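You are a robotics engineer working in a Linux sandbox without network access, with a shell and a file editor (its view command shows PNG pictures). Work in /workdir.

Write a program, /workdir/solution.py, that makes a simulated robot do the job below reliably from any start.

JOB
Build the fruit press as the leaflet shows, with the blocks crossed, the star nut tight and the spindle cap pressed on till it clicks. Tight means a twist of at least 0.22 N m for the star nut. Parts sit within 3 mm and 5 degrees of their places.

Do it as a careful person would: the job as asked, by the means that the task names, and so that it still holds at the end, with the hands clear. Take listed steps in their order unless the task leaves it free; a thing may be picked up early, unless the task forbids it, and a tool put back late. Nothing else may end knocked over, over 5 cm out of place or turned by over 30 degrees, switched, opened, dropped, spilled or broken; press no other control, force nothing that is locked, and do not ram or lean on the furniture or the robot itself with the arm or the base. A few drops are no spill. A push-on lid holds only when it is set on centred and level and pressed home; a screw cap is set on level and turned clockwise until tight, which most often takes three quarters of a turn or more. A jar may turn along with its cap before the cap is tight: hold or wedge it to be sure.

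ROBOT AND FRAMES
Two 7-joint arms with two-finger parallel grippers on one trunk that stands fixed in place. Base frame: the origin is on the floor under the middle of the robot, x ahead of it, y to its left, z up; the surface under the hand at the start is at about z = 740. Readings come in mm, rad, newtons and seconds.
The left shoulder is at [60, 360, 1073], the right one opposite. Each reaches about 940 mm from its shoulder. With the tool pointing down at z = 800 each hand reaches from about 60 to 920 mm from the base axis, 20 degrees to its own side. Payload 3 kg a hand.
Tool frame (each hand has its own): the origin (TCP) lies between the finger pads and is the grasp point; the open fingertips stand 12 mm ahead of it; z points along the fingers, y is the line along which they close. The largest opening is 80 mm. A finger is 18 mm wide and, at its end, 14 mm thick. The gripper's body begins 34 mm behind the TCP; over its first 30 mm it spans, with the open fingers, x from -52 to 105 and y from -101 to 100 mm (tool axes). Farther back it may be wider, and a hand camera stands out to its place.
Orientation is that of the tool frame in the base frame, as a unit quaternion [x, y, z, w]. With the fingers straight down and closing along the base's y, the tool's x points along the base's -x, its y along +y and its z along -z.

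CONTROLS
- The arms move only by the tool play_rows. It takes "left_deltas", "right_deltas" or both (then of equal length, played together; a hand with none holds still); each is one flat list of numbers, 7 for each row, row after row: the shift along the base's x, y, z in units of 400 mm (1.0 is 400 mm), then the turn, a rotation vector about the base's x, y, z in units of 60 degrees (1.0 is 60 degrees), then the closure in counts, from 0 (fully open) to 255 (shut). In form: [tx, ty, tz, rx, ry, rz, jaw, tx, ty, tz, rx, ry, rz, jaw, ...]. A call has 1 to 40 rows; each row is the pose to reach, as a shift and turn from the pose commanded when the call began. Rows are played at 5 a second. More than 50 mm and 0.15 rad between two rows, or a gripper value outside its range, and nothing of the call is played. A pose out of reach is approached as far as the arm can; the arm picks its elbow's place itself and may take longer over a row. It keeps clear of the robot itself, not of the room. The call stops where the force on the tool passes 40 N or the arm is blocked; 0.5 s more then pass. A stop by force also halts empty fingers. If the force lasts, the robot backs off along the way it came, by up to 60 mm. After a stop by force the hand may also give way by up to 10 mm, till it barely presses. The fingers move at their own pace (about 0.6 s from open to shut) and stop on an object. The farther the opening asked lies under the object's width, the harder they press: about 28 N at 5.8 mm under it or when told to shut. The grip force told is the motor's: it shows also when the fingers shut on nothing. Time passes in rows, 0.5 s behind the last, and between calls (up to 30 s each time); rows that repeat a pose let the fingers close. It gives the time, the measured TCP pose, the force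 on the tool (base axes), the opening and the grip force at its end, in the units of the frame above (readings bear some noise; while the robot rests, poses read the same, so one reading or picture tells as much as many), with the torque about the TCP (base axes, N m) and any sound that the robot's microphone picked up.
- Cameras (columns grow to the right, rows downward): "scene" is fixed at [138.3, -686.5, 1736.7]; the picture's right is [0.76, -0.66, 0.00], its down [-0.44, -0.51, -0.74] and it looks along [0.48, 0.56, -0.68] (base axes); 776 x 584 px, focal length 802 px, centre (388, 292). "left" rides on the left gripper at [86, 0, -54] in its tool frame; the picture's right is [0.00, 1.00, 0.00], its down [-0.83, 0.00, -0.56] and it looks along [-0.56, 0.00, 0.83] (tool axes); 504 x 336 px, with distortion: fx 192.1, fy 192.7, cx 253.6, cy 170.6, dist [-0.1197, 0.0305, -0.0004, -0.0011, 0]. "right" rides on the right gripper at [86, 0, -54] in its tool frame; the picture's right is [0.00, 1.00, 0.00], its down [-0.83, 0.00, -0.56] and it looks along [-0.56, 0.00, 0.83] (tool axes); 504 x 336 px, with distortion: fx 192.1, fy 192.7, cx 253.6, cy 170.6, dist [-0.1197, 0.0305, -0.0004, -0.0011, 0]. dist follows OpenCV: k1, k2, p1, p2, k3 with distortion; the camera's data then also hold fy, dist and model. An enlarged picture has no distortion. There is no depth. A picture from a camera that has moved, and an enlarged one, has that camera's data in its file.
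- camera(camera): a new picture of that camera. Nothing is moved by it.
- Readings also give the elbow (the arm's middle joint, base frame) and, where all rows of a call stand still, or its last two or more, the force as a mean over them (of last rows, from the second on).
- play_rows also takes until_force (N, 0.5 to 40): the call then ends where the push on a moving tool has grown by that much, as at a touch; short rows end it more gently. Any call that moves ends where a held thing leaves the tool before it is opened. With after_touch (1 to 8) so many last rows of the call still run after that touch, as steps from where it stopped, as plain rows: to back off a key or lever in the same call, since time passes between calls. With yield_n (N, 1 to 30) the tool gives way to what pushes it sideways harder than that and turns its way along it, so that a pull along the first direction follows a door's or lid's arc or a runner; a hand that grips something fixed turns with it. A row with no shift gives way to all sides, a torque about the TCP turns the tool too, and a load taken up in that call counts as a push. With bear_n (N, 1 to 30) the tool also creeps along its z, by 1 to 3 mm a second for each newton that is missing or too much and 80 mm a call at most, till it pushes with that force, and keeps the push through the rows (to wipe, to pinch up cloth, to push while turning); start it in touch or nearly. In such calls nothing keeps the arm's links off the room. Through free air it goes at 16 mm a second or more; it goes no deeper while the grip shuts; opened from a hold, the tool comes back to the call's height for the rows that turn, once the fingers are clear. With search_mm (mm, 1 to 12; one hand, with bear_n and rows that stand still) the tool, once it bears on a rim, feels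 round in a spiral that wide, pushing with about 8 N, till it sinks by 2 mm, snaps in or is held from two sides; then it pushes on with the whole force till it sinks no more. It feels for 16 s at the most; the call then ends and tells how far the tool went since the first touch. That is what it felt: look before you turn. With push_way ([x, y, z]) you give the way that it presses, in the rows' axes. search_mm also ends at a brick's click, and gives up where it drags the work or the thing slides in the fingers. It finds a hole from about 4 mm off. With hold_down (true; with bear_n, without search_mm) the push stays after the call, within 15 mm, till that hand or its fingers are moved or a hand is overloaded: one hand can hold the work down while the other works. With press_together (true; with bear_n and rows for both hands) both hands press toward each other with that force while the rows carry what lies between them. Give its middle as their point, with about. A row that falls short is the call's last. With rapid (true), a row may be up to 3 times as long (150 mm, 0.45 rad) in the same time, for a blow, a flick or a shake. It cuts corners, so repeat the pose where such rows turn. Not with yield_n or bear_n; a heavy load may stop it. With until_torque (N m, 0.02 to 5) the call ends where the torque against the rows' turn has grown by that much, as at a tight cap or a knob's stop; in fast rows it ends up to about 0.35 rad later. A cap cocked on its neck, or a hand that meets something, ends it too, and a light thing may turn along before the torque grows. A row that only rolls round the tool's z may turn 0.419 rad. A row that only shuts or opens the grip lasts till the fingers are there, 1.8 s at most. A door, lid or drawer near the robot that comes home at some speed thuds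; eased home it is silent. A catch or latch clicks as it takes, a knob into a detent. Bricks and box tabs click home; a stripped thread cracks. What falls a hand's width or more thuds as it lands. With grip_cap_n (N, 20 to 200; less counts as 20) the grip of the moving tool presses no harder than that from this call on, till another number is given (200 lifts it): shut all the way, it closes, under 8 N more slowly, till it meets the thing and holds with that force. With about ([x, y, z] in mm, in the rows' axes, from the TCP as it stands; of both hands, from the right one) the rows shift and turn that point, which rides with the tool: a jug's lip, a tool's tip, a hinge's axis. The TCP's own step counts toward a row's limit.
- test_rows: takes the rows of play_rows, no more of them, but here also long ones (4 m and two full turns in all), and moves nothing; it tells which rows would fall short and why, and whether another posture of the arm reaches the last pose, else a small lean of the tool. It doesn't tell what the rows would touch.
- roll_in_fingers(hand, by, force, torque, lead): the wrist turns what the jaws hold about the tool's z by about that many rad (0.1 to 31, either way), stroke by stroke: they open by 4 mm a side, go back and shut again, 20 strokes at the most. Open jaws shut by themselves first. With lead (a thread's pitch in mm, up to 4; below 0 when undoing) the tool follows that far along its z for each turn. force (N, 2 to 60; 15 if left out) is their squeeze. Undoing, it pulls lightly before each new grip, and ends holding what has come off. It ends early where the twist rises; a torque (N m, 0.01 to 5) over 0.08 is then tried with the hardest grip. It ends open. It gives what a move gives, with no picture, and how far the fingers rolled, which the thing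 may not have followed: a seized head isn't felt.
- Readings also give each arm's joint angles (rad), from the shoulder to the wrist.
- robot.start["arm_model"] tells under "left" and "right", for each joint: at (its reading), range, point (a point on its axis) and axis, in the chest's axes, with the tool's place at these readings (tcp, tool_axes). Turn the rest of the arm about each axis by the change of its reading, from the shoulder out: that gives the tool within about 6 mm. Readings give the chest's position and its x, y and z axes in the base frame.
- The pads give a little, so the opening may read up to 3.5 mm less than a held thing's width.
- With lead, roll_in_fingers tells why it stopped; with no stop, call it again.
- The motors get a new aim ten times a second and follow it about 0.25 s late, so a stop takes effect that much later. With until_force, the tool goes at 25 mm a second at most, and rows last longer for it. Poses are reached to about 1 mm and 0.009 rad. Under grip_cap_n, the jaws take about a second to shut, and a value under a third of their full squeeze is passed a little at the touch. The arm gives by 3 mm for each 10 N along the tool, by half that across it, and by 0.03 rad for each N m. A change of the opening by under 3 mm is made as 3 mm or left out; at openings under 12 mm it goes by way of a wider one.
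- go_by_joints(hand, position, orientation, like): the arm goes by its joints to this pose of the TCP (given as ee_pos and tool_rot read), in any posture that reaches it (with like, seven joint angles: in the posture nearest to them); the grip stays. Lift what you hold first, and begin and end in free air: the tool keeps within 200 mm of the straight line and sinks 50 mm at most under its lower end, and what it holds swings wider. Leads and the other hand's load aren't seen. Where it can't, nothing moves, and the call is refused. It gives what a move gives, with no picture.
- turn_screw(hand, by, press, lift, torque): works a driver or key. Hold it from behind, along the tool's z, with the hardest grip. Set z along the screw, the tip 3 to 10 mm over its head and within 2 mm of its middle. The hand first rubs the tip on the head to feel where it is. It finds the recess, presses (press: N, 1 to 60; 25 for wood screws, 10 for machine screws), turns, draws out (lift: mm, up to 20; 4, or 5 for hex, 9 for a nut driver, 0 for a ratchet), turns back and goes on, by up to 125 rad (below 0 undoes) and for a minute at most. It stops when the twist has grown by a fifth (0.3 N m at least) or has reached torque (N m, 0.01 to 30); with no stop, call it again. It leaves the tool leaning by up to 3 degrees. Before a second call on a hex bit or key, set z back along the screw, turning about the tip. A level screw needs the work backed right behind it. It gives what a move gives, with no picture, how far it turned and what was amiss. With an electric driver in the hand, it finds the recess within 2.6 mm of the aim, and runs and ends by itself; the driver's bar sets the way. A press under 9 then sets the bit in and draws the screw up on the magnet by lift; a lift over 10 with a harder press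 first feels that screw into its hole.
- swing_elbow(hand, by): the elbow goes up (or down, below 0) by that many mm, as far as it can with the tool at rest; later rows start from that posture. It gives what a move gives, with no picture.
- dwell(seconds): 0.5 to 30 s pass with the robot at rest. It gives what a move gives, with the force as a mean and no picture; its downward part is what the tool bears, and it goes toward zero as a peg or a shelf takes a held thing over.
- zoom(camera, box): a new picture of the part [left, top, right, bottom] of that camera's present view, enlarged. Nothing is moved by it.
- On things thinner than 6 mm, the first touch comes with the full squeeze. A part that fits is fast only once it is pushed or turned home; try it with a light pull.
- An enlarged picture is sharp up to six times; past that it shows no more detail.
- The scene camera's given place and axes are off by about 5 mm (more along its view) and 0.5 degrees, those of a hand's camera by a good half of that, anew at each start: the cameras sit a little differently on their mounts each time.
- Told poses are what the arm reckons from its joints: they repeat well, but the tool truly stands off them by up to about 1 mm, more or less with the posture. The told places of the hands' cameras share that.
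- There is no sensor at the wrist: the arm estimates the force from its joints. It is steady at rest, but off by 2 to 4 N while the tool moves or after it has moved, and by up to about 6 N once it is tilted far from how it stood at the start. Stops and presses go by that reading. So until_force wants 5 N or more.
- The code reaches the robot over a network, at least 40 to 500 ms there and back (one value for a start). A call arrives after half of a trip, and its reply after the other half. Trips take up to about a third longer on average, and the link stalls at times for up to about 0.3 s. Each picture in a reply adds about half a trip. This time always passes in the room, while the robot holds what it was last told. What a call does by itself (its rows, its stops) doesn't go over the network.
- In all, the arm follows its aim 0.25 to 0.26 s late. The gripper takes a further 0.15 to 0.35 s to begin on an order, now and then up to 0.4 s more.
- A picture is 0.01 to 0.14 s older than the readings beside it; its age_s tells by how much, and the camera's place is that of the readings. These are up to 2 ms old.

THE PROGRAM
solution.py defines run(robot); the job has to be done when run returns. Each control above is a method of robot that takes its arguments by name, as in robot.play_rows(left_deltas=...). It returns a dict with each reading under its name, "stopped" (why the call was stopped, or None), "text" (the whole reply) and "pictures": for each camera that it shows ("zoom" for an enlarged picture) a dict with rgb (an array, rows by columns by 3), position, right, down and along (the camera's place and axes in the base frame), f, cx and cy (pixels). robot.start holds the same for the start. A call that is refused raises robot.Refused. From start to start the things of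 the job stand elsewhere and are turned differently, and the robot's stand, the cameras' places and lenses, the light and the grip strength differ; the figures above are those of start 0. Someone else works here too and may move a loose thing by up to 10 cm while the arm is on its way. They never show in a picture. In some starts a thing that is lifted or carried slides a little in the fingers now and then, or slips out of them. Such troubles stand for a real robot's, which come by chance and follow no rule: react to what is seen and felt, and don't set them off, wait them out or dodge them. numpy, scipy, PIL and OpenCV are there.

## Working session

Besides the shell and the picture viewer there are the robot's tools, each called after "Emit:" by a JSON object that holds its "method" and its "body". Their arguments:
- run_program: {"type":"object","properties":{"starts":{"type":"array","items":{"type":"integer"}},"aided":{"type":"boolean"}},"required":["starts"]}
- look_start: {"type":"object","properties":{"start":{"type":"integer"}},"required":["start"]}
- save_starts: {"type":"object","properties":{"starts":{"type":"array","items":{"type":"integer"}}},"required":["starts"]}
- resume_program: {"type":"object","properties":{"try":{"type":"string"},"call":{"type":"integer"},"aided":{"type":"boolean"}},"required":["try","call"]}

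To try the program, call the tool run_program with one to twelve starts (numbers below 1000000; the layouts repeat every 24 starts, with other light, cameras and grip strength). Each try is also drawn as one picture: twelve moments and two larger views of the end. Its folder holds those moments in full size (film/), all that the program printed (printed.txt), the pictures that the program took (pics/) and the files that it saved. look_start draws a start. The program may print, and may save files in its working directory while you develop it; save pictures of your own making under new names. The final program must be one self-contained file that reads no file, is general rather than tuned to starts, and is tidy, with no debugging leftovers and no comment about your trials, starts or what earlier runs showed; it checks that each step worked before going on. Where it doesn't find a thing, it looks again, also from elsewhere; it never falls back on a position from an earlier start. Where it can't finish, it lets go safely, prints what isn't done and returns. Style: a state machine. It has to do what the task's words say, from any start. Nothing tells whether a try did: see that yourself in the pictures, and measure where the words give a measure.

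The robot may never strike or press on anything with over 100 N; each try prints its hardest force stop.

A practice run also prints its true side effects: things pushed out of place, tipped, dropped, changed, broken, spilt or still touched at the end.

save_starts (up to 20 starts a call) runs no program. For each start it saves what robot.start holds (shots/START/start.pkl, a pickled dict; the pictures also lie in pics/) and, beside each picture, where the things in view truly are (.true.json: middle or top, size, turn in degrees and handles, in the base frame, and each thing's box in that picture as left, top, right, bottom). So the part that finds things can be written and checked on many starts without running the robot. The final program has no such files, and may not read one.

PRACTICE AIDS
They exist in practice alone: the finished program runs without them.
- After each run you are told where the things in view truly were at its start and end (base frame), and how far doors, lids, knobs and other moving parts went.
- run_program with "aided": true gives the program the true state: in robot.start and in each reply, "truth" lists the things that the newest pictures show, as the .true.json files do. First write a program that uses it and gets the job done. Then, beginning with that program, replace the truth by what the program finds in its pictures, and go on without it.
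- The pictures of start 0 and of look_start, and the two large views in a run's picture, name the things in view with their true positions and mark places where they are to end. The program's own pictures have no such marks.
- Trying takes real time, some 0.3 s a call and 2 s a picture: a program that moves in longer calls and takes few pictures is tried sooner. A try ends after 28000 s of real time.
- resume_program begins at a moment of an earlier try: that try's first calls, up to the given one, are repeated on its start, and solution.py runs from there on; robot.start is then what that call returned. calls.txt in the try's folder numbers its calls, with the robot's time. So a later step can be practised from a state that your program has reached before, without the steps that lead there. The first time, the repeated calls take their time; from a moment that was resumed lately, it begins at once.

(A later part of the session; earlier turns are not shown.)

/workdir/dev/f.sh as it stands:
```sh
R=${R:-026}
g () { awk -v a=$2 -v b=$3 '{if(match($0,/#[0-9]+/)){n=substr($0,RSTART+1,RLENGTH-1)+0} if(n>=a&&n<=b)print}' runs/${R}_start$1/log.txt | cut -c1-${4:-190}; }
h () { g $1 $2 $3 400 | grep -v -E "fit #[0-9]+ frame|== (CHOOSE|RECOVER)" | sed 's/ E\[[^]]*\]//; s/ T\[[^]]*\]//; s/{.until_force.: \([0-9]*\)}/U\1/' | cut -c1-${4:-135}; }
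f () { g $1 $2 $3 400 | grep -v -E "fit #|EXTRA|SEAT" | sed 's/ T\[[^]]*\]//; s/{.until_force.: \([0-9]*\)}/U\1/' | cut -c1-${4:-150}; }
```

```bash
cd /workdir; cat src/h_builder.py
```

```text
# ---------------------------------------------------------------------------------------------
# The state machine

class State(Enum):
    SURVEY = auto()
    CHOOSE = auto()
    CALIBRATE = auto()
    EXAMINE = auto()
    PICK = auto()
    SLIDE = auto()
    DRAG = auto()
    GAUGE = auto()
    SET_DOWN = auto()
    INSERT = auto()
    VERIFY = auto()
    TIGHTEN = auto()
    PRESS = auto()
    RECOVER = auto()
    INSPECT = auto()
    LEAVE = auto()
    DONE = auto()


LOOKOUTS = [[("left", 660, 400), ("left", 660, 130), ("right", 660, -130), ("right", 660, -380)],
            [("left", 790, 400), ("left", 790, 130)],
            [("left", 570, 400), ("left", 570, 130)],
            [("right", 790, -130), ("right", 790, -380), ("right", 570, -130), ("right", 570, -380)]]
CALIBRATION_POSES = [(-170, 34), (-185, 8), (-115, 18), (-55, 0), (0, -18), (55, 0)]    # turn and lean, degrees
FRAME_OUTLINE = np.vstack([at_height(circle(68, 12), RING_TOP), (0, 0, SPINDLE_TOP)])
NUDGES = [(0, -1.3), (0, 1.3), (1.3, 0), (-1.3, 0)]                                     # in the axes of a part that sticks
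CLEAR_HEIGHT = 1010.0
FAINT, PLAIN = 0.35, 0.55       # scores of a part in the press


class Builder:
    def __init__(self, robot):
        self.robot = robot
        self.arms = {side: Arm(robot, side) for side in ("left", "right")}
        self.bench = Bench()
        self.planner = Planner(self.bench, list(self.arms.values()))
        self.frame_goal = None
        self.arranged = False
        self.job = None
        self.held = None            # pose of the job's thing in the tool, while the jaws hold it
        self.grasp_width = None     # how wide the jaws stood when that pose was found
        self.suspect = None         # the thing to be examined
        self.trouble = None
        self.patience = 30          # how many more setbacks and detours are put up with
        self.surveys = self.strokes = 0
        self.state = State.SURVEY

    def run(self):
        while self.state is not State.DONE:
            try:
                self.state = getattr(self, self.state.name.lower())()
            except (Trouble, self.robot.Refused) as trouble:
                print(f"{self.state.name.lower()}: {trouble}")
                self.trouble = trouble
                self.patience -= 1
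                self.state = State.RECOVER if self.patience > -8 else State.DONE
        self.report()

    def report(self):
        bench = self.bench
        counts = Counter(step.kind.name for step in STEPS if step not in bench.built)
        undone = [f"{count} x {name} not in place" for name, count in counts.items()]
        undone += ["the star nut is not tight"] * (not bench.tight) + ["the cap has not clicked"] * (not bench.clicked)
        print("Not done: " + "; ".join(undone) if undone else "The fruit press is built.")

    # Moving about

    def travel(self, arm, goal):
        """Up, across and down to the goal, clear of all that is known."""
        if arm.is_twisted:
            arm.swing()
        load = self.job.thing if self.held is not None and arm is self.job.arm else None
        relief, start = self.bench.relief(without=load), arm.tool
        skin = hand_skin(arm.opening) if load is None else np.vstack([hand_skin(arm.width), apply(self.held, load.kind.skin)])
        level, margin = 0.0, 15 if load is None else 25
        for step in (start, *arm.between(start, goal, pace=15.0)):
            points = np.vstack([apply(step, skin), arm.forearm(step)])
            level = max(level, step[2, 3] + max(relief.overlap(points, 12), TABLE + 20 - points[:, 2].min()) + margin)
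        if start[2, 3] < level:
            arm.go(shift(z=level - start[2, 3]) @ start)
        arm.cruise(shift(z=max(0.0, level - goal[2, 3])) @ goal)
        if goal[2, 3] < level:
            arm.go(goal)

    def take_turn(self, arm):
        """Gets the other arm out of the way."""
        other = self.other(arm)
        if apart(other.tool, other.rest)[0] > 30:
            other.swing(other.rest)

    def other(self, arm):
        return next(other for other in self.arms.values() if other is not arm)

    def let_go(self):
        self.job.arm.set_opening(self.job.grip.width + self.job.grip.slack)
        self.held = None

    def calibrated(self):
        return all(arm.calibrated for arm in self.arms.values())

    def grasp(self):
        """The grip that the hand really has."""
        return Grip(inv(self.held), self.job.grip.width, self.job.grip.slack)

    def holds(self, thing):
        return self.held is not None and thing is self.job.thing

    # Looking

    def sight(self, view, thing, reach, rise, screens=()):
        """Brings the pose of a resting thing up to date, unless it is hidden behind things that are known."""
        kind, shape, guess = thing.kind, thing.kind.shape, thing.pose
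        screens = [*screens, *((other.kind.shape, other.pose) for other in self.bench.things()
                               if other is not thing and not self.holds(other) and apart(other.pose, guess)[0] < 220)]
        if len(view.edges_of(shape, guess, screens)[0]) < 25:
            return
        if kind is STAVE and abs(guess[2, 2]) < 0.8:
            rise = 0        # one view of a lying stave doesn't tell its height
        twist = 0.0 if thing.is_round else min(0.2, reach / 50)
        sighting = locate(view, shape, guess, reach, rise, twist, screens, 4 if reach > 5 else 1)
        if kind is CAP and reach > 5:
            spot = upright((*thing.middle[:2], apply(guess, kind.skin)[:, 2].min()))
            other = max((locate(view, shape, spot @ lie.pose, reach, 3, lie.period / 2, screens, 3) for lie in kind.lies
                         if lie.period or abs(lie.pose[2, 2] - guess[2, 2]) > 0.5), key=lambda found: found.evidence)
            sighting = other if other.evidence > sighting.evidence + 3 else sighting
        if sighting.score < 0.75 * kind.least:
            raise Trouble(f"the {kind.name} doesn't show where it was", suspect=thing)
        thing.pose = sighting.pose

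    def look_at(self, arm, thing, reach, rise, screens=()):
        outline = FRAME_OUTLINE if thing.kind is FRAME_KIND else thing.kind.shape.bounds
        points = apply(thing.pose, outline)
        view = arm.look(np.vstack([points + reach + 3, points - reach - 3]), least=45.0)
        self.sight(view, thing, reach, rise, screens)
        return view

    def has_slid(self, view):
        """Whether there are signs that the held thing isn't in the jaws as it was."""
        job, shape, guess = self.job, self.job.thing.kind.shape, view.tool @ self.held
        if not job.arm.spans(job.grip.width):
            raise Trouble(f"the {job.thing.kind.name} has left the jaws")
        screens = [(part.kind.shape, part.pose) for part in self.bench.press()]
        kept = fit([view], shape, guess, view.tool, (0.7, 0.5, 0.7, 0.005, 0.01, 0.005), screens)
        slid = search([view], shape, guess, view.tool, lattice(x=span(7, 0.7), z=span(7, 0.7), ry=span(0.24, 0.03)),
                      (1.5, 0.7, 1.5, 0.01, 0.03, 0.01), screens)
        signs = kept.score < 0.58 or slid.evidence - kept.evidence > 0.1 * slid.count or abs(job.arm.width - self.grasp_width) > 0.35
        return signs and job.gaugings < job.tries + 2

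    def sight_seat(self, view, part, lifts, twist=0.16):
        """Finds how high a part sits on the spindle or in its slot, and how it is turned. Tells how well it shows."""
        shape, axes, twist = part.kind.shape, part.pose, twist if part.kind.period else 0.0
        screens = [(other.kind.shape, other.pose) for other in self.bench.press() if other is not part]
        spread = (0.15, 0.15, 2, 0.003, 0.003, 0.03 if twist else 1e-5)
        sighting = fit([view], shape, axes, axes, spread, screens)
        found = search([view], shape, axes, axes, lattice(z=np.arange(*lifts, 0.5), rz=span(twist, 0.02)), spread, screens, 2)
        if found.score > sighting.score + (0.1 if sighting.score > 0.7 else 0.0):
            sighting = found
        change = inv(axes) @ sighting.pose
        part.seat = part.seat @ upright((0, 0, change[2, 3]), yaw_of(change))
        return sighting.score

    def look_over_seat(self, reach):
        """A view of the frame and the held part, and whether enough of the frame shows to bring its pose up to date."""
        arm, shape, frame = self.job.arm, self.job.thing.kind.shape, self.bench.frame
        view = arm.look(np.vstack([apply(frame.pose, FRAME_OUTLINE), apply(arm.tool @ self.held, shape.bounds)]))
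        screens = [(shape, view.tool @ self.held)]
        frame_shows = len(view.edges_of(FRAME, frame.pose, screens)[0]) > 100
        if frame_shows:
            self.sight(view, frame, reach, 2, screens)
        return view, frame_shows

    def over_seat(self, lift, aside=(0, 0)):
        """The tool's pose that has the held part so far over its seat, and so far aside in its own axes."""
        return self.bench.frame.pose @ self.job.target @ shift(*aside, lift) @ inv(self.held)

    def lift_over(self, goal):
        return self.job.arm.tool[2, 3] - goal[2, 3]

    # States

    def survey(self):
        """Looks over the table from above till all that is needed is found; each time from other spots."""
        bench, views, searched = self.bench, [], 0
        nudge = turned((min(self.surveys, 1) * 35, 0), 2.4 * self.surveys)
        self.surveys += 1
        for lookouts in LOOKOUTS:
            for side, *spot in lookouts:
                arm = self.arms[side]
                self.take_turn(arm)
                if self.held is None:
                    arm.opening = FULL_OPENING
                self.travel(arm, arm.vantage(np.append(spot + nudge, TABLE), PI, rad(34), 400))
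                views.append(arm.look(apply(arm.tool @ CAMERA_IN_TOOL, [(-300, -270, 400), (300, 170, 400)])))
                bench.note_room(views[-1])
            if bench.frame.pose is None:
                bench.find_frame(views)
            if bench.frame.pose is None:
                continue
            if not self.calibrated():
                return State.CALIBRATE
            if bench.rack.pose is None:
                bench.find_rack(views)
            if bench.rack.pose is not None:
                bench.find_parts(views[searched:])
                searched = len(views)
                if not any(bench.lacking(kind) for kind in KINDS):
                    break
        for kind in KINDS:
            if searched and bench.lacking(kind):
                bench.find_stray(kind, views)
        return State.CHOOSE

    def choose(self):
        bench = self.bench
        if self.held is not None:
            return State.INSERT if self.job.step else State.SET_DOWN
        if self.patience <= 0:
            return State.LEAVE
        if bench.frame.pose is not None and not self.calibrated():
            return State.CALIBRATE
        if bench.frame.pose is None or bench.rack.pose is None:
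            self.patience -= 4
            return State.SURVEY
        if NUT_STEP in bench.built and not bench.tight:
            return State.TIGHTEN
        if len(bench.built) == len(STEPS):
            return State.INSPECT
        wanted = bench.next_steps()[0].kind
        things = [thing for thing in bench.loose if thing.kind is wanted]
        if not things:
            print(f"no {wanted.name} is in sight")
            self.patience -= 4
            return State.SURVEY
        job = None
        if not self.arranged:
            if self.frame_goal is None:
                self.frame_goal = self.planner.frame_place()
            job = self.planner.arranging_job(self.frame_goal)
            self.arranged = job is None
        job = job or self.planner.next_job()
        self.suspect = next((thing for thing in things if not thing.examined), None)
        if job is None and self.suspect:
            return State.EXAMINE
        job = job or cheapest(self.planner.dragging_job(thing) for thing in things)
        if job is None:
            print(f"no hand can bring a {wanted.name} to its place")
            self.patience -= 3
            for thing in things:
                bench.forget(thing)
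            self.frame_goal, self.arranged = None, False
            return State.SURVEY
        self.job, self.suspect, job.thing.pose = job, job.thing, job.start
        return State.EXAMINE if job.thing.doubtful and job.thing is not bench.frame else State.PICK

    def calibrate(self):
        """Finds how a camera sits on its mount, from pictures of the frame taken all round."""
        arm, frame, views = [arm for arm in self.arms.values() if not arm.calibrated][-1], self.bench.frame, []
        self.take_turn(arm)
        for turn, lean in CALIBRATION_POSES:
            middle = apply(frame.pose, (0, 0, RING_TOP))
            self.travel(arm, arm.vantage(middle, arm.bearing(middle) + arm.sense * rad(turn), rad(lean), 215, aside=35))
            views.append((self.look_at(arm, frame, 18, 10), frame.pose))
        marks = np.vstack([at_height(circle(60, 4), RING_TOP), (0, 0, SPINDLE_TOP)])
        for _ in range(2):
            fits = [fit([view], FRAME, where, shift(*apply(where, (0, 0, RING_TOP))), (5, 5, 5, 0.03, 0.03, 0.03)).pose
                    for view, where in views]
            seen = [apply(inv(view.camera) @ where, marks) for (view, _), where in zip(views, fits)]

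            def misses(amounts):
                mount, where = pose(amounts[:3], amounts[3:6]), frame.pose @ upright(amounts[6:9], amounts[9])
                return np.ravel([apply(view.told @ mount, points) - apply(where, marks) for (view, _), points in zip(views, seen)])

            amounts = least_squares(misses, np.zeros(10), loss="soft_l1", x_scale=[1, 1, 1, 0.01, 0.01, 0.01, 1, 1, 1, 0.01]).x
            error = np.sqrt(np.mean(misses(amounts) ** 2))
            if error > 1.5:
                raise Trouble("the pictures of the frame don't agree")
            arm.mount, frame.pose = pose(amounts[:3], amounts[3:6]), frame.pose @ upright(amounts[6:9], amounts[9])
            views = [(View(view.picture, arm.mount, view.width), frame.pose) for view, _ in views]
        arm.calibrated = True
        return State.SURVEY if self.calibrated() else State.CALIBRATE

    def examine(self):
        """Looks from three sides at a thing that may be tipped, or gone."""
        thing = self.suspect
        arm, shape, views = min(self.arms.values(), key=lambda arm: norm(thing.middle - arm.shoulder)), thing.kind.shape, []
        self.take_turn(arm)
        bounds = np.vstack([apply(thing.pose, shape.bounds) + margin for margin in (-30, 30)])
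        for turn in rad([-180, -100, 0]):
            self.travel(arm, arm.vantage(thing.middle, arm.bearing(thing.middle) + arm.sense * turn, rad(8), 320))
            views.append(arm.look(bounds))
        sighting = pinpoint(views, shape, thing.pose, 0.0 if thing.is_round else 0.2, self.bench.screens(thing.middle, without=thing))
        if sighting.score + sighting.closure < 0.9:
< truncated lines 297-306 >
...m)
        arm.opening = min(grip.width + grip.slack, FULL_OPENING)
        try:
            self.travel(arm, shift(z=HOVER) @ thing.pose @ grip.tool)
        except Trouble:
            thing.shunned.append(thing.pose @ grip.tool)
            raise
        self.look_at(arm, thing, 15, rises[0])
        if apart(thing.pose, planned)[1] > 0.3 or norm((thing.pose - planned)[2, :3]) > 0.1:
            raise Trouble(f"the {thing.kind.name} lies otherwise than it seemed")
        clear = apply(thing.pose, thing.kind.skin)[:, 2].max() + 5 - apply(thing.pose, grip.skin)[:, 2].min()
        if arm.move(shift(z=min(clear, HOVER)) @ thing.pose @ grip.tool, pace=5.0, until_force=10):
            thing.shunned.append(arm.tool)
            raise Trouble(f"the hand met something on its way to the {thing.kind.name}", suspect=thing)
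        self.look_at(arm, thing, 4, rises[1])
        goal = thing.pose @ grip.tool
        arm.settle(shift(z=self.lift_over(goal)) @ goal, within=0.8)
        if arm.move(goal, pace=4.0, until_force=8) and apart(arm.tool, goal)[0] > 2.5:
            thing.shunned.append(goal)
            raise Trouble(f"the fingers met something over the {thing.kind.name}", suspect=thing)
        self.look_at(arm, thing, 3, rises[2])
        arm.settle(thing.pose @ grip.tool, within=0.6)
        arm.set_opening(0)
        if not arm.spans(grip.width):
            raise Trouble(f"the jaws missed the {thing.kind.name}", suspect=thing)
        if thing is self.bench.frame:
            return State.SLIDE
        if not grip.width:
            return State.DRAG
        self.held = inv(arm.tool) @ thing.pose
        self.held[1, 3] = inv(grip.tool)[1, 3]
        job.start = job.start if job.tries else thing.pose
        arm.go(shift(z=26) @ arm.tool, pace=8.0)
        self.grasp_width = arm.width
        return State.INSERT if job.step else State.SET_DOWN

    def slide(self):
        """Draws the frame over the table by its upper ring. The hand also pulls upward, so that the frame doesn't tip."""
        job, frame = self.job, self.bench.frame
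        arm, start, way = job.arm, job.arm.tool, place_of(job.target - frame.pose) * (1, 1, 0)
        path = [(0, 2), (0, 4), (0, 6), *((share, 7 + 2 * share) for share in np.linspace(0, 1, int(norm(way) / 2) + 2)),
                (1, 6), (0.99, 3), (0.99, 1), (0.99, 1)]
        stopped = arm.play([shift(*share * way + (0, 0, lift)) @ start for share, lift in path], grip_cap_n=26)
        frame.pose = shift(*place_of(arm.tool - start)[:2]) @ frame.pose
        self.let_go()
        self.patience -= 1
        arm.go(shift(z=HOVER + 40) @ arm.tool, pace=15.0, grip_cap_n=200)
        self.look_at(arm, frame, 25, 2)
        arm.require(stopped)
        return State.CHOOSE

    def drag(self):
        """Draws a thing out of a tight spot, with the shut fingertips bearing lightly on its top. It may lag behind them."""
        arm, thing, path = self.job.arm, self.job.thing, self.job.path
        thing.doubtful, thing.examined, thing.shunned = True, False, []
        self.patience -= 1
        arm.move(shift(z=-TOUCH_GAP - 8) @ arm.tool, pace=1.5, until_force=7)
        start, ways = arm.tool, np.vstack([np.linspace(*ends, 4) for ends in zip(path, path[1:])])
        stopped = arm.play([shift(*way) @ start for way in ways], bear_n=10, push_way=[0, 0, -1])
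        thing.pose = shift(*0.75 * place_of(arm.tool - start)[:2]) @ thing.pose
        arm.go(shift(z=HOVER) @ arm.tool, pace=15.0)
        arm.require(stopped)
        self.look_at(arm, thing, 30, 2)
        return State.CHOOSE

    def gauge(self):
        """Shows the held thing to the other hand's camera, which tells its tilt; the hand's own then tells its place."""
        job = self.job
        arm, other, shape = job.arm, self.other(job.arm), job.thing.kind.shape
        job.gaugings += 1
        self.travel(arm, hand_pose((660, self.bench.rack.pose[1, 3] - 280 + arm.sense * 190, 960), PI, rad(35)))
        guess, axes = arm.tool @ self.held, arm.tool
        bounds = np.vstack([apply(guess, shape.bounds) + margin for margin in (-25, 25)])
        self.travel(other, other.vantage(bounds.mean(0), -other.sense * PI / 2, rad(-35), 420))
        across, own = other.look(bounds), arm.look(bounds)
        screens = hand_screens(arm.tool, arm.width) + [(part.kind.shape, part.pose) for part in self.bench.press()]
        shifts, stiff = lattice(x=span(6, 0.6), z=span(6, 0.6)), (1.5, 0.5, 1.5, 0.003, 0.003, 0.003)
        kept = search([across], shape, guess, axes, shifts, stiff, screens), fit([own], shape, guess, axes, (0.5, *stiff[1:]))
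        choices = []
        for tilt in (-0.6, 0.0, 0.6):
            tilted = search([across], shape, stepped(guess, axes, (0, 0, 0, 0, tilt, 0)), axes,
                            lattice(x=span(20, 1), z=span(20, 1), ry=span(0.33, 0.03)), (3, 0.5, 3, 0.003, 0.05, 0.003), screens)
            choices.append((tilted, search([own], shape, tilted.pose, axes, shifts, stiff)))
        slid = max(choices, key=lambda pair: sum(found.evidence for found in pair))
        self.grasp_width = arm.width
        if sum(found.evidence for found in slid) > sum(max(found.evidence, 0) + 0.05 * found.count for found in kept):
            self.held = inv(axes) @ slid[1].pose
            if job.step and not self.planner.reseat(job, self.grasp()):
                job.step, job.target = None, job.start
        return State.CHOOSE

    def set_down(self):
        """Lowers the held thing till it touches, and lets go. One that the hand can't bring level is left to settle."""
        job = self.job
        arm, thing = job.arm, job.thing
        level = hold_at(arm, self.grasp(), [job.target], self.bench.relief(without=thing), 3) is not None
        goal = job.target @ (inv(self.held) if level else job.grip.tool)
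        self.take_turn(arm)
        self.travel(arm, shift(z=HOVER) @ goal)
        if self.has_slid(arm.look(apply(arm.tool @ self.held, thing.kind.shape.bounds))):
            return State.GAUGE
        arm.settle(shift(z=HOVER) @ goal, within=0.8)
        touched = arm.move(shift(z=14) @ goal, pace=5.0, until_force=8) or arm.move(shift(z=-14) @ goal, pace=2.0, until_force=6)
        early, last_try = self.lift_over(goal) > 10, job.tries >= 5 or self.patience <= 0
        if not arm.spans(job.grip.width) or ((not touched or (early and level)) and not last_try):
            raise Trouble(f"the {thing.kind.name} has not come to stand")
        thing.pose = job.target if early else shift(*place_of(arm.tool - goal)) @ job.target
        thing.doubtful, thing.examined, thing.shunned = early or not level, False, []
        self.let_go()
        self.patience -= 1
        arm.go(shift(z=45) @ arm.tool, pace=15.0)
        self.look_at(arm, thing, 8, 4)
        return State.CHOOSE

    def insert(self):
        job = self.job
        arm, step = job.arm, job.step
        entry = step.entry - step.seat[2, 3]
        self.take_turn(arm)
        self.travel(arm, self.over_seat(entry + 28))
        view, frame_shows = self.look_over_seat(8)
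        if self.has_slid(view):
            return State.GAUGE
        if not frame_shows:
            self.travel(arm, shift(*place_of(self.bench.frame.pose - view.camera)[:2]) @ arm.tool)
            self.look_over_seat(8)
            self.travel(arm, self.over_seat(entry + 28))
        arm.settle(self.over_seat(entry + 28), within=1.0)
        arm.require(arm.move(self.over_seat(entry + 3), pace=5.0, until_force=9))
        self.look_over_seat(2)
        arm.settle(self.over_seat(entry + 3), within=0.6)
        arm.heard, end = "", step.slide or -4
        if not arm.move(self.over_seat(entry - 5), pace=1.0, until_force=9):
            arm.move(*(self.over_seat(lift, (0, aside)) for lift, aside in step.bow), self.over_seat(end), pace=4.0, until_force=9)
        for aside in NUDGES:
            lift = self.lift_over(self.over_seat(0))
            if lift < step.slide + 6 or lift > entry + 3 or not arm.spans(job.grip.width):
                break
            arm.go(self.over_seat(lift + 3), pace=3.0)
            if not arm.move(self.over_seat(lift + 3, aside), self.over_seat(lift - 4, aside), pace=1.5, until_force=12):
                arm.move(self.over_seat(end), pace=3.0, until_force=10)
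        if self.lift_over(self.over_seat(0)) > step.slide + 6 or not arm.spans(job.grip.width):
            raise Trouble(f"the {step.kind.name} doesn't go in")
        if step is CAP_STEP:
            return State.PRESS
        self.let_go()
        return State.VERIFY

    def verify(self):
        """Looks at the part aslant, in doubt till two views agree; one that isn't seated is taken up again."""
        job, bench = self.job, self.bench
        arm, thing, kind, heading, seats = job.arm, job.thing, job.thing.kind, yaw_of(job.arm.tool), []
        thing.pose = bench.frame.pose @ job.target
        top = apply(thing.pose, (0, 0, max(kind.skin[:, 2].max(), RING_TOP - job.target[2, 3])))
        for swing in rad([0, 50, -50, 100, -100]):
            part = Fitted(kind, bench.frame, job.target)
            self.travel(arm, arm.vantage(top, heading + swing, rad(8), 190))
            view = self.look_at(arm, bench.frame, 3, 2, [(kind.shape, part.pose)])
            if self.sight_seat(view, part, (-4, 25)) < (PLAIN if thing.doubtful else FAINT):
                continue
            lift, turn = apart(job.target, part.seat)
            seated, agreed = lift < 5 and (turn < rad(3.5) or kind is NUT), any(apart(seat, part.seat)[0] < 2.5 for seat in seats)
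            if seated and (agreed or not thing.doubtful):
                bench.loose.remove(thing)
                bench.built[job.step] = part
                return State.CHOOSE
            if agreed:
                print(f"the {kind.name} is {lift:.0f} mm and {np.degrees(turn):.0f} degrees off its seat")
                thing.pose, job.tries = part.pose, job.tries + 1
                self.patience -= 1
                return State.PICK if self.patience > 0 else State.LEAVE
            seats.append(part.seat)
        raise Trouble(f"the {kind.name} doesn't show in the press", missing=thing)

    def tighten(self):
        """One stroke on the star nut. It is tight when the hand's twist falls far enough as the jaws let go."""
        bench, nut = self.bench, self.bench.built[NUT_STEP]
        self.strokes += 1
        if self.strokes > 24:
            return State.LEAVE
        hold = self.planner.wrench_hold(nut)
        arm, grasp = hold.arm, inv(nut.pose) @ hold.pose @ WRENCH.tool
        self.take_turn(arm)
        arm.opening = WRENCH.width + WRENCH.slack
        self.travel(arm, shift(z=35) @ nut.pose @ grasp)
        if self.sight_seat(self.look_at(arm, bench.frame, 3, 2), nut, (-3, 3), 0.3) < FAINT:
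            raise Trouble("the star nut doesn't show on the spindle")
        arm.go(nut.pose @ grasp, pace=10.0)
        arm.settle(nut.pose @ grasp, within=0.6)
        arm.set_opening(0)
        if not arm.spans(WRENCH.width):
            raise Trouble("the jaws missed the star nut")
        arm.go(shift(z=-1) @ arm.tool)
        axis, heading, height = place_of(nut.pose), arm.heading(arm.tool, arm.roll), nut.seat[2, 3] - NUT_HOME
        if arm.screw(axis, arm.clockwise_room(arm.tool) - 0.5, LEAD, 0.04 if height < 3.5 else 0.2, until_torque=0.3):
            for _ in range(10):
                if arm.torque[2] < 0.5:
                    arm.screw(axis, rad(2), LEAD, 0.04)
        twist, turn = arm.torque[2], heading - arm.heading(arm.tool, arm.roll)
        arm.set_opening(WRENCH.width + WRENCH.slack)
        nut.seat = nut.seat @ upright((0, 0, -LEAD * turn / (2 * PI)), -turn)
        bench.tight = twist - arm.torque[2] > 0.36 and nut.seat[2, 3] < NUT_HOME + 2.5
        return State.CHOOSE

    def press(self):
        """Pushes the cap down on the spindle, harder each time, till it clicks."""
        arm = self.job.arm
        for force in (12, 20, 30, None):
            self.bench.clicked = "snap" in arm.heard or "click" in arm.heard
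            if self.bench.clicked:
                self.let_go()
                return State.VERIFY
            if force:
                arm.move(self.over_seat(-6), pace=1.0, until_force=force)
        raise Trouble("the cap doesn't click")

    def recover(self):
        """Gets the hands clear, then tries again, puts the load down or looks for what is missing."""
        bench, job = self.bench, self.job
        suspect, missing = (getattr(self.trouble, name, None) for name in ("suspect", "missing"))
        if suspect is not None:
            suspect.doubtful = True
            if suspect is bench.frame or suspect.examined:
                missing = suspect
        lost = self.held is not None and not job.arm.spans(job.grip.width)
        lost_in_press = lost and job.step and norm(place_of(job.arm.tool - self.over_seat(0))[:2]) < 6
        if lost:
            self.held, missing = None, job.thing
        for arm in self.arms.values():
            if arm.opening == 0 and self.held is None:
                arm.set_opening(max(arm.width + 10, job.grip.width + job.grip.slack))
            arm.rise_to(CLEAR_HEIGHT)
        if lost_in_press:
            job.thing.doubtful = True
            return State.VERIFY
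        if missing is not None:
            bench.forget(missing)
            if missing is bench.frame:
                self.frame_goal, self.arranged = None, False
            return State.SURVEY
        if self.held is None:
            return State.CHOOSE
        job.tries += 1
        if job.tries > 2 or self.patience <= 0:
            spare = self.planner.spare_place(job) if job.tries > 3 else None
            job.step, job.target = None, job.start if spare is None else spare
        return State.GAUGE if job.tries < 3 and self.patience > 0 else State.CHOOSE

    def inspect(self):
        """A last look, in doubt from several sides, at the parts that can have turned or risen since they were built in."""
        bench, arm = self.bench, self.job.arm
        top, heading = apply(bench.frame.pose, (0, 0, RING_TOP + 30)), yaw_of(arm.tool)
        unsure = [step for step in STEPS if step.kind in (BLOCK, CAP)]
        for swing in rad([0, 50, -50]):
            self.travel(arm, arm.vantage(top, heading + swing, rad(20), 200))
            view = self.look_at(arm, bench.frame, 3, 2)
            unsure = [step for step in unsure for part in [bench.built[step]]
                      if self.sight_seat(view, part, (-3, 3)) < FAINT or not step.accepts(part.seat)]
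            if not unsure:
                break
        for step in unsure:
            del bench.built[step]
        return State.LEAVE

    def leave(self):
        """Takes both hands well clear of the press."""
        left, right = self.arms.values()
        self.take_turn(right)
        for arm in (right, left):
            self.travel(arm, arm.home)
        return State.DONE


def run(robot):
    Builder(robot).run()
```

View /workdir/dev/m.png

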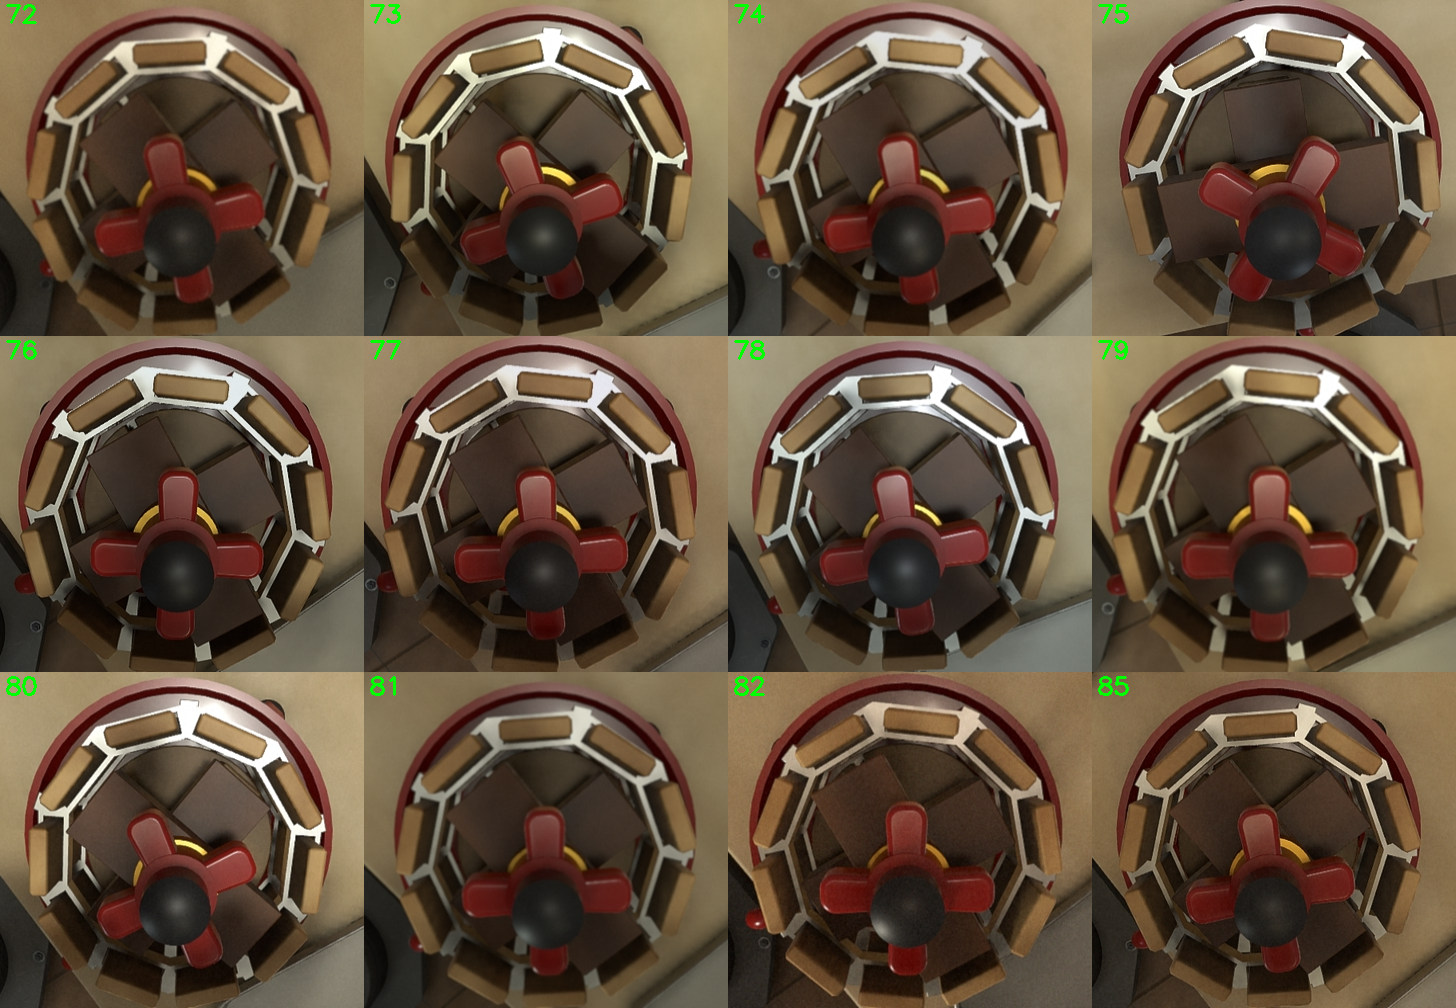

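```bash
cd /workdir; R=039; . dev/f.sh; g 74 702 720 220; grep -n "SEAT block" runs/039_start74/log.txt | cut -c1-200; cat dev/lib.py
```

```text
  #702 t1382 l rows 3 {'until_force': 9} -> [639.5, -41.6, 934.6] F[1.0, 0.4, 9.0] T[0.12, 0.16, 0.09] w20.9 g39 E[ 276  230 1281] Q[ 0.5  0.6  0.3  1.5 -0.5  1.  -1.4]  
== PRESS #702 t1382 cpu167
  #703 t1384 l rows 7 {'until_force': 12} -> [639.6, -41.2, 933.5] F[-0.1, 2.1, 17.4] T[0.09, 0.16, 0.18] w20.9 g39 E[ 277  230 1280] Q[ 0.5  0.6  0.3  1.5 -0.5  1.  -1.4]  
    EXTRA ['heard: snap']
   LETGO spindle cap (-0.0 0.3 -1.2|0.3 0.1 -0.1) roll -1.36 -1.62 stretch 616
  #704 t1386 l rows 3  -> [639.6, -41.2, 933.5] F[1.2, -1.1, 2.3] T[0.03, 0.15, 0.18] w33.9 g0 E[ 277  230 1280] Q[ 0.5  0.6  0.3  1.5 -0.5  1.  -1.4]  
== VERIFY #704 t1386 cpu167
  #705 t1387 l rows 2  -> [639.7, -40.7, 955.8] F[0.9, -0.1, -0.1] T[0.12, 0.12, -0.02] w33.9 g0 E[ 272  233 1286] Q[ 0.5  0.6  0.3  1.5 -0.5  1.1 -1.4]  
  #706 t1388 l rows 4  -> [642.8, -36.2, 1041.5] F[-0.2, -0.9, -1.9] T[0.23, -0.01, -0.01] w33.9 g0 E[ 261  251 1306] Q[ 0.4  0.5  0.3  1.4 -0.3  1.2 -1.5]  
    fit #707 frame 0.96/171 (639.7 -40.5 739.6|-0.0 0.0 -100.8)
    fit #707 frame 0.98/189 (639.7 -40.5 739.6|-0.0 0.0 -100.8)
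    fit #707 spindle 0.84/90 (639.8 -40.6 917.1|0.0 0.0 -130.8)
   SEAT spindle cap 0.8444444444444444 (0.0 -0.0 177.5|0.0 0.0 -30.0) (0.0 0.0 -0.5|0.0 0.0 0.0)
== CHOOSE #707 t1388 cpu168
== INSPECT #707 t1388 cpu168
  #708 t1391 l rows 3  -> [630.9, -52.1, 997.0] F[0.0, 0.3, 1.4] T[0.1, -0.02, -0.03] w33.9 g0 E[ 257  227 1297] Q[ 0.5  0.6  0.3  1.5 -0.5  1.2 -1.3]  
    fit #709 frame 0.96/187 (639.5 -41.1 740.5|-0.0 0.0 -100.9)
    fit #709 frame 0.97/192 (639.5 -41.0 740.5|-0.0 0.0 -100.9)
    fit #709 block 0.61/75 (639.6 -40.7 847.2|-0.1 0.0 -11.1)
   SEAT block 0.6133333333333333 (-0.0 0.0 106.7|0.0 -0.0 89.8) (0.0 0.0 -4.0|0.0 0.0 0.1)
    fit #709 block 0.72/97 (639.7 -40.6 868.5|-0.1 0.0 79.2)
   SEAT block 0.7216494845360825 (0.0 -0.0 128.0|0.0 -0.0 -179.9) (0.0 0.0 -1.3|-0.0 0.0 -0.4)
    fit #709 spindle 0.94/89 (639.5 -41.1 917.8|0.0 0.1 -130.9)
   SEAT spindle cap 0.9438202247191011 (0.0 -0.0 177.3|0.0 0.0 -30.0) (0.0 0.0 -0.2|-0.0 0.0 0.0)
  #710 t1394 l rows 8  -> [641.3, -53.7, 996.7] F[0.9, 1.3, -0.1] T[0.05, 0.2, -0.1] w33.9 g0 E[ 290  187 1227] Q[ 0.6  0.8  0.1  1.  -0.3  1.6 -0.7]  
    fit #711 frame 0.95/188 (640.1 -41.4 740.5|-0.0 0.0 -100.9)
    fit #711 block 0.46/71 (640.2 -41.3 845.3|0.0 0.0 -11.3)
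   SEAT block 0.4788732394366197 (-0.0 0.0 104.4|0.0 -0.0 89.6) (0.0 -0.0 -2.3|0.0 -0.0 -0.1)
  #712 t1397 l rows 8  -> [634.2, -47.6, 997.2] F[1.8, -0.7, -0.1] T[0.14, 0.21, 0.01] w33.9 g0 E[ 258  229 1297] Q[ 0.5  0.6  0.3  1.5 -0.5  1.2 -1.3]  
  #713 t1399 l rows 8  -> [625.5, -40.3, 996.8] F[0.6, -0.3, -0.4] T[0.09, 0.13, 0.01] w33.9 g0 E[ 241  275 1331] Q[ 0.3  0.4  0.4  1.8 -0.6  0.7 -2.1]  
    fit #714 frame 0.94/180 (639.2 -40.8 740.6|-0.0 0.0 -100.9)
    fit #714 block 0.82/49 (639.7 -40.9 846.0|0.0 0.2 -11.1)
   SEAT block 0.8163265306122449 (-0.0 0.0 105.5|0.0 -0.0 89.8) (0.0 0.0 1.0|0.0 0.0 0.2)
== LEAVE #714 t1399 cpu169
  #715 t1401 l rows 4  -> [625.3, -40.1, 1059.0] F[0.6, -0.1, 0.3] T[0.1, 0.06, 0.02] w33.9 g0 E[ 222  281 1345] Q[ 0.3  0.3  0.4  1.8 -0.5  0.8 -2.2]  
  #716 go_by_joints {'hand': 'left', 'position': array([ 430.07,  419.78, 1059.96]), 'orientation': array([ 0.71,  0.71, -0.  ,  0.  ]), 'like': array([-0.16,  0.4 ,  0.  ,  1.9 ,  0.  ,  0.7 , -1.73])} [-0.171, -0.525, 
  #717 t1406 r rows 8  -> [534.8, -305.6, 1059.1] F[-1.9, -1.0, -2.6] T[-0.07, -0.14, 0.08] w59.3 g0 E[  79 -341 1398] Q[-0.2 -0.2  0.3  2.3  0.1  1.  -0.7]  
  #718 t1408 r rows 7  -> [622.3, -208.7, 1056.3] F[-1.0, -0.5, -0.7] T[0.19, -0.18, 0.03] w59.3 g0 E[ 178 -342 1377] Q[-0.1  0.1  0.4  2.  -0.1  1.1  0.3]  
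  #719 t1411 l rows 8  -> [524.0, 329.3, 1078.3] F[-0.4, 0.2, 0.1] T[0.06, 0.01, -0.04] w33.9 g0 E[  60  337 1399] Q[-0.2 -0.3  0.3  2.3  0.1  1.1 -0.7]  
  #720 t1413 l rows 7  -> [602.7, 253.1, 1094.3] F[0.2, 0.7, -0.4] T[-0.01, 0.22, -0.06] w33.9 g0 E[ 141  344 1389] Q[-0.2  0.   0.4  2.   0.   1.1  0.2]  
!! Not done: 1 x block not in place
778:   SEAT block 0.7192982456140351 (-0.0 -0.0 110.7|0.0 -0.0 89.7) (0.0 -0.0 0.7|-0.0 -0.0 -0.3)
815:   SEAT block 0.8925619834710744 (0.0 0.0 129.3|0.0 -0.0 -179.5) (0.0 0.0 1.3|0.0 0.0 0.5)
1102:   SEAT block 0.6133333333333333 (-0.0 0.0 106.7|0.0 -0.0 89.8) (0.0 0.0 -4.0|0.0 0.0 0.1)
1104:   SEAT block 0.7216494845360825 (0.0 -0.0 128.0|0.0 -0.0 -179.9) (0.0 0.0 -1.3|-0.0 0.0 -0.4)
1110:   SEAT block 0.4788732394366197 (-0.0 0.0 104.4|0.0 -0.0 89.6) (0.0 -0.0 -2.3|0.0 -0.0 -0.1)
1115:   SEAT block 0.8163265306122449 (-0.0 0.0 105.5|0.0 -0.0 89.8) (0.0 0.0 1.0|0.0 0.0 0.2)
import pickle,sys,time,glob,os
for _f in sorted(glob.glob('/workdir/src/*.py')): exec(compile(open(_f).read(),_f,'exec'))
np.set_printoptions(suppress=True,linewidth=200,precision=2)
def P(T): return '(%.1f %.1f %.1f y%.1f)'%(*place_of(T),np.degrees(yaw_of(T)))
def V(run,n): return View(*pickle.load(open(glob.glob(f'/workdir/runs/{run}*/ov/{n:04d}.pkl')[0],'rb')))
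def overlay(v,items,sc=2):
    im=cv2.resize(np.ascontiguousarray(v.picture['rgb'][...,::-1]),(504*sc,336*sc),interpolation=cv2.INTER_CUBIC);f=np.array([504*sc/v.image.shape[1],336*sc/v.image.shape[0]])
    for sh,T,scr in items:
        for p in v.pixels(apply(T,v.edges_of(sh,T,scr)[0])): cv2.circle(im,tuple(np.round(((p+.5)*f-.5)*16).astype(int)),14,(255,0,255),-1,cv2.LINE_AA,4)
    return im
def tile(ims,cols):
    ims=list(ims)
    while len(ims)%cols: ims.append(ims[0]*0)
    cv2.imwrite('/workdir/dev/m.png',np.vstack([np.hstack(ims[i:i+cols]) for i in range(0,len(ims),cols)]))
def dims(make,p0,obs,round_=False):
    """fit sizes with the height fixed; obs: (view,pose,screens)"""
    p=np.array(p0,float);poses=[o[1] for o in obs]
    for it in range(4):
        sh=make(*p);J=[];R=[];W=[];n=len(p)
        for i,(v,_,scr) in enumerate(obs):
            T=poses[i]=v.fit(sh,poses[i],shift(*place_of(poses[i])),(3,3,1e-3,1e-5,1e-5,1e-5 if round_ else .05),scr,(4,3,2)).pose
            eye=apply(inv(T),place_of(v.camera));pts,tan=sh.edges(eye);ok=~sh.hides(pts,eye)&v.sees(apply(T,pts),scr)
            px=v.pixels(apply(T,pts[ok]));ways=v.ways(pts[ok],tan[ok],T);ac=turned(ways,PI/2);off,st=v.nearest_edges(px,ways,3)
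            j=np.zeros((len(px),n+2*len(obs)))
            for k in range(n):
                q=make(*(p+1e-3*np.eye(n)[k])).edges(eye)[0]
                if len(q)==len(pts): j[:,k]=((v.pixels(apply(T,q[ok]))-px)*ac).sum(1)/1e-3
            for k in range(2): j[:,n+2*i+k]=((v.pixels(apply(T,pts[ok])+1e-3*np.eye(3)[k])-px)*ac).sum(1)/1e-3
            J.append(j);R.append(off);W.append(np.minimum(st/15,1)/(1+(off/1.2)**2))
        J,R,W=np.vstack(J),np.hstack(R),np.hstack(W)
        p+=np.linalg.solve(J.T@(J*W[:,None])+2*np.eye(J.shape[1]),J.T@(W*R))[:n]
    return p
def B(run,call=None,state=''):
    """the builder as it was saved"""
    d=glob.glob(f'/workdir/runs/{run}' if run.endswith('/') else f'/workdir/runs/{run}*')[0]
    f=sorted(glob.glob(d+'/st/%s_%s*.pkl'%('%04d'%call if call is not None else '[0-9]*',state)))[-1]
    t={}
    for n,v in globals().items():
        if isinstance(v,(type,Shape)): t['g:'+n]=v
        if isinstance(v,Kind):
            t['k:'+n]=v;t['s:'+n]=v.shape
            for i,g in enumerate(v.grips+v.shifting_grips): t['p:%s:%d'%(n,i)]=g
    for i,s in enumerate(STEPS): t['t:%d'%i]=s
    for s in State: t['e:'+s.name]=s
    t['w']=WRENCH;t['robot']=None
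    for s,l in pickle.load(open(d+'/st/lens.pkl','rb')).items(): t['lens:'+s]=l
    class Up(pickle.Unpickler):
        def persistent_load(self,k): return t.get(k)
    b=Up(open(f,'rb')).load();b.bench.room=b.bench.room.astype(float);b.bench.__dict__.setdefault('vanished',[]);[x.__dict__.setdefault('shunned',[]) for x in b.bench.things()]
    return b
```

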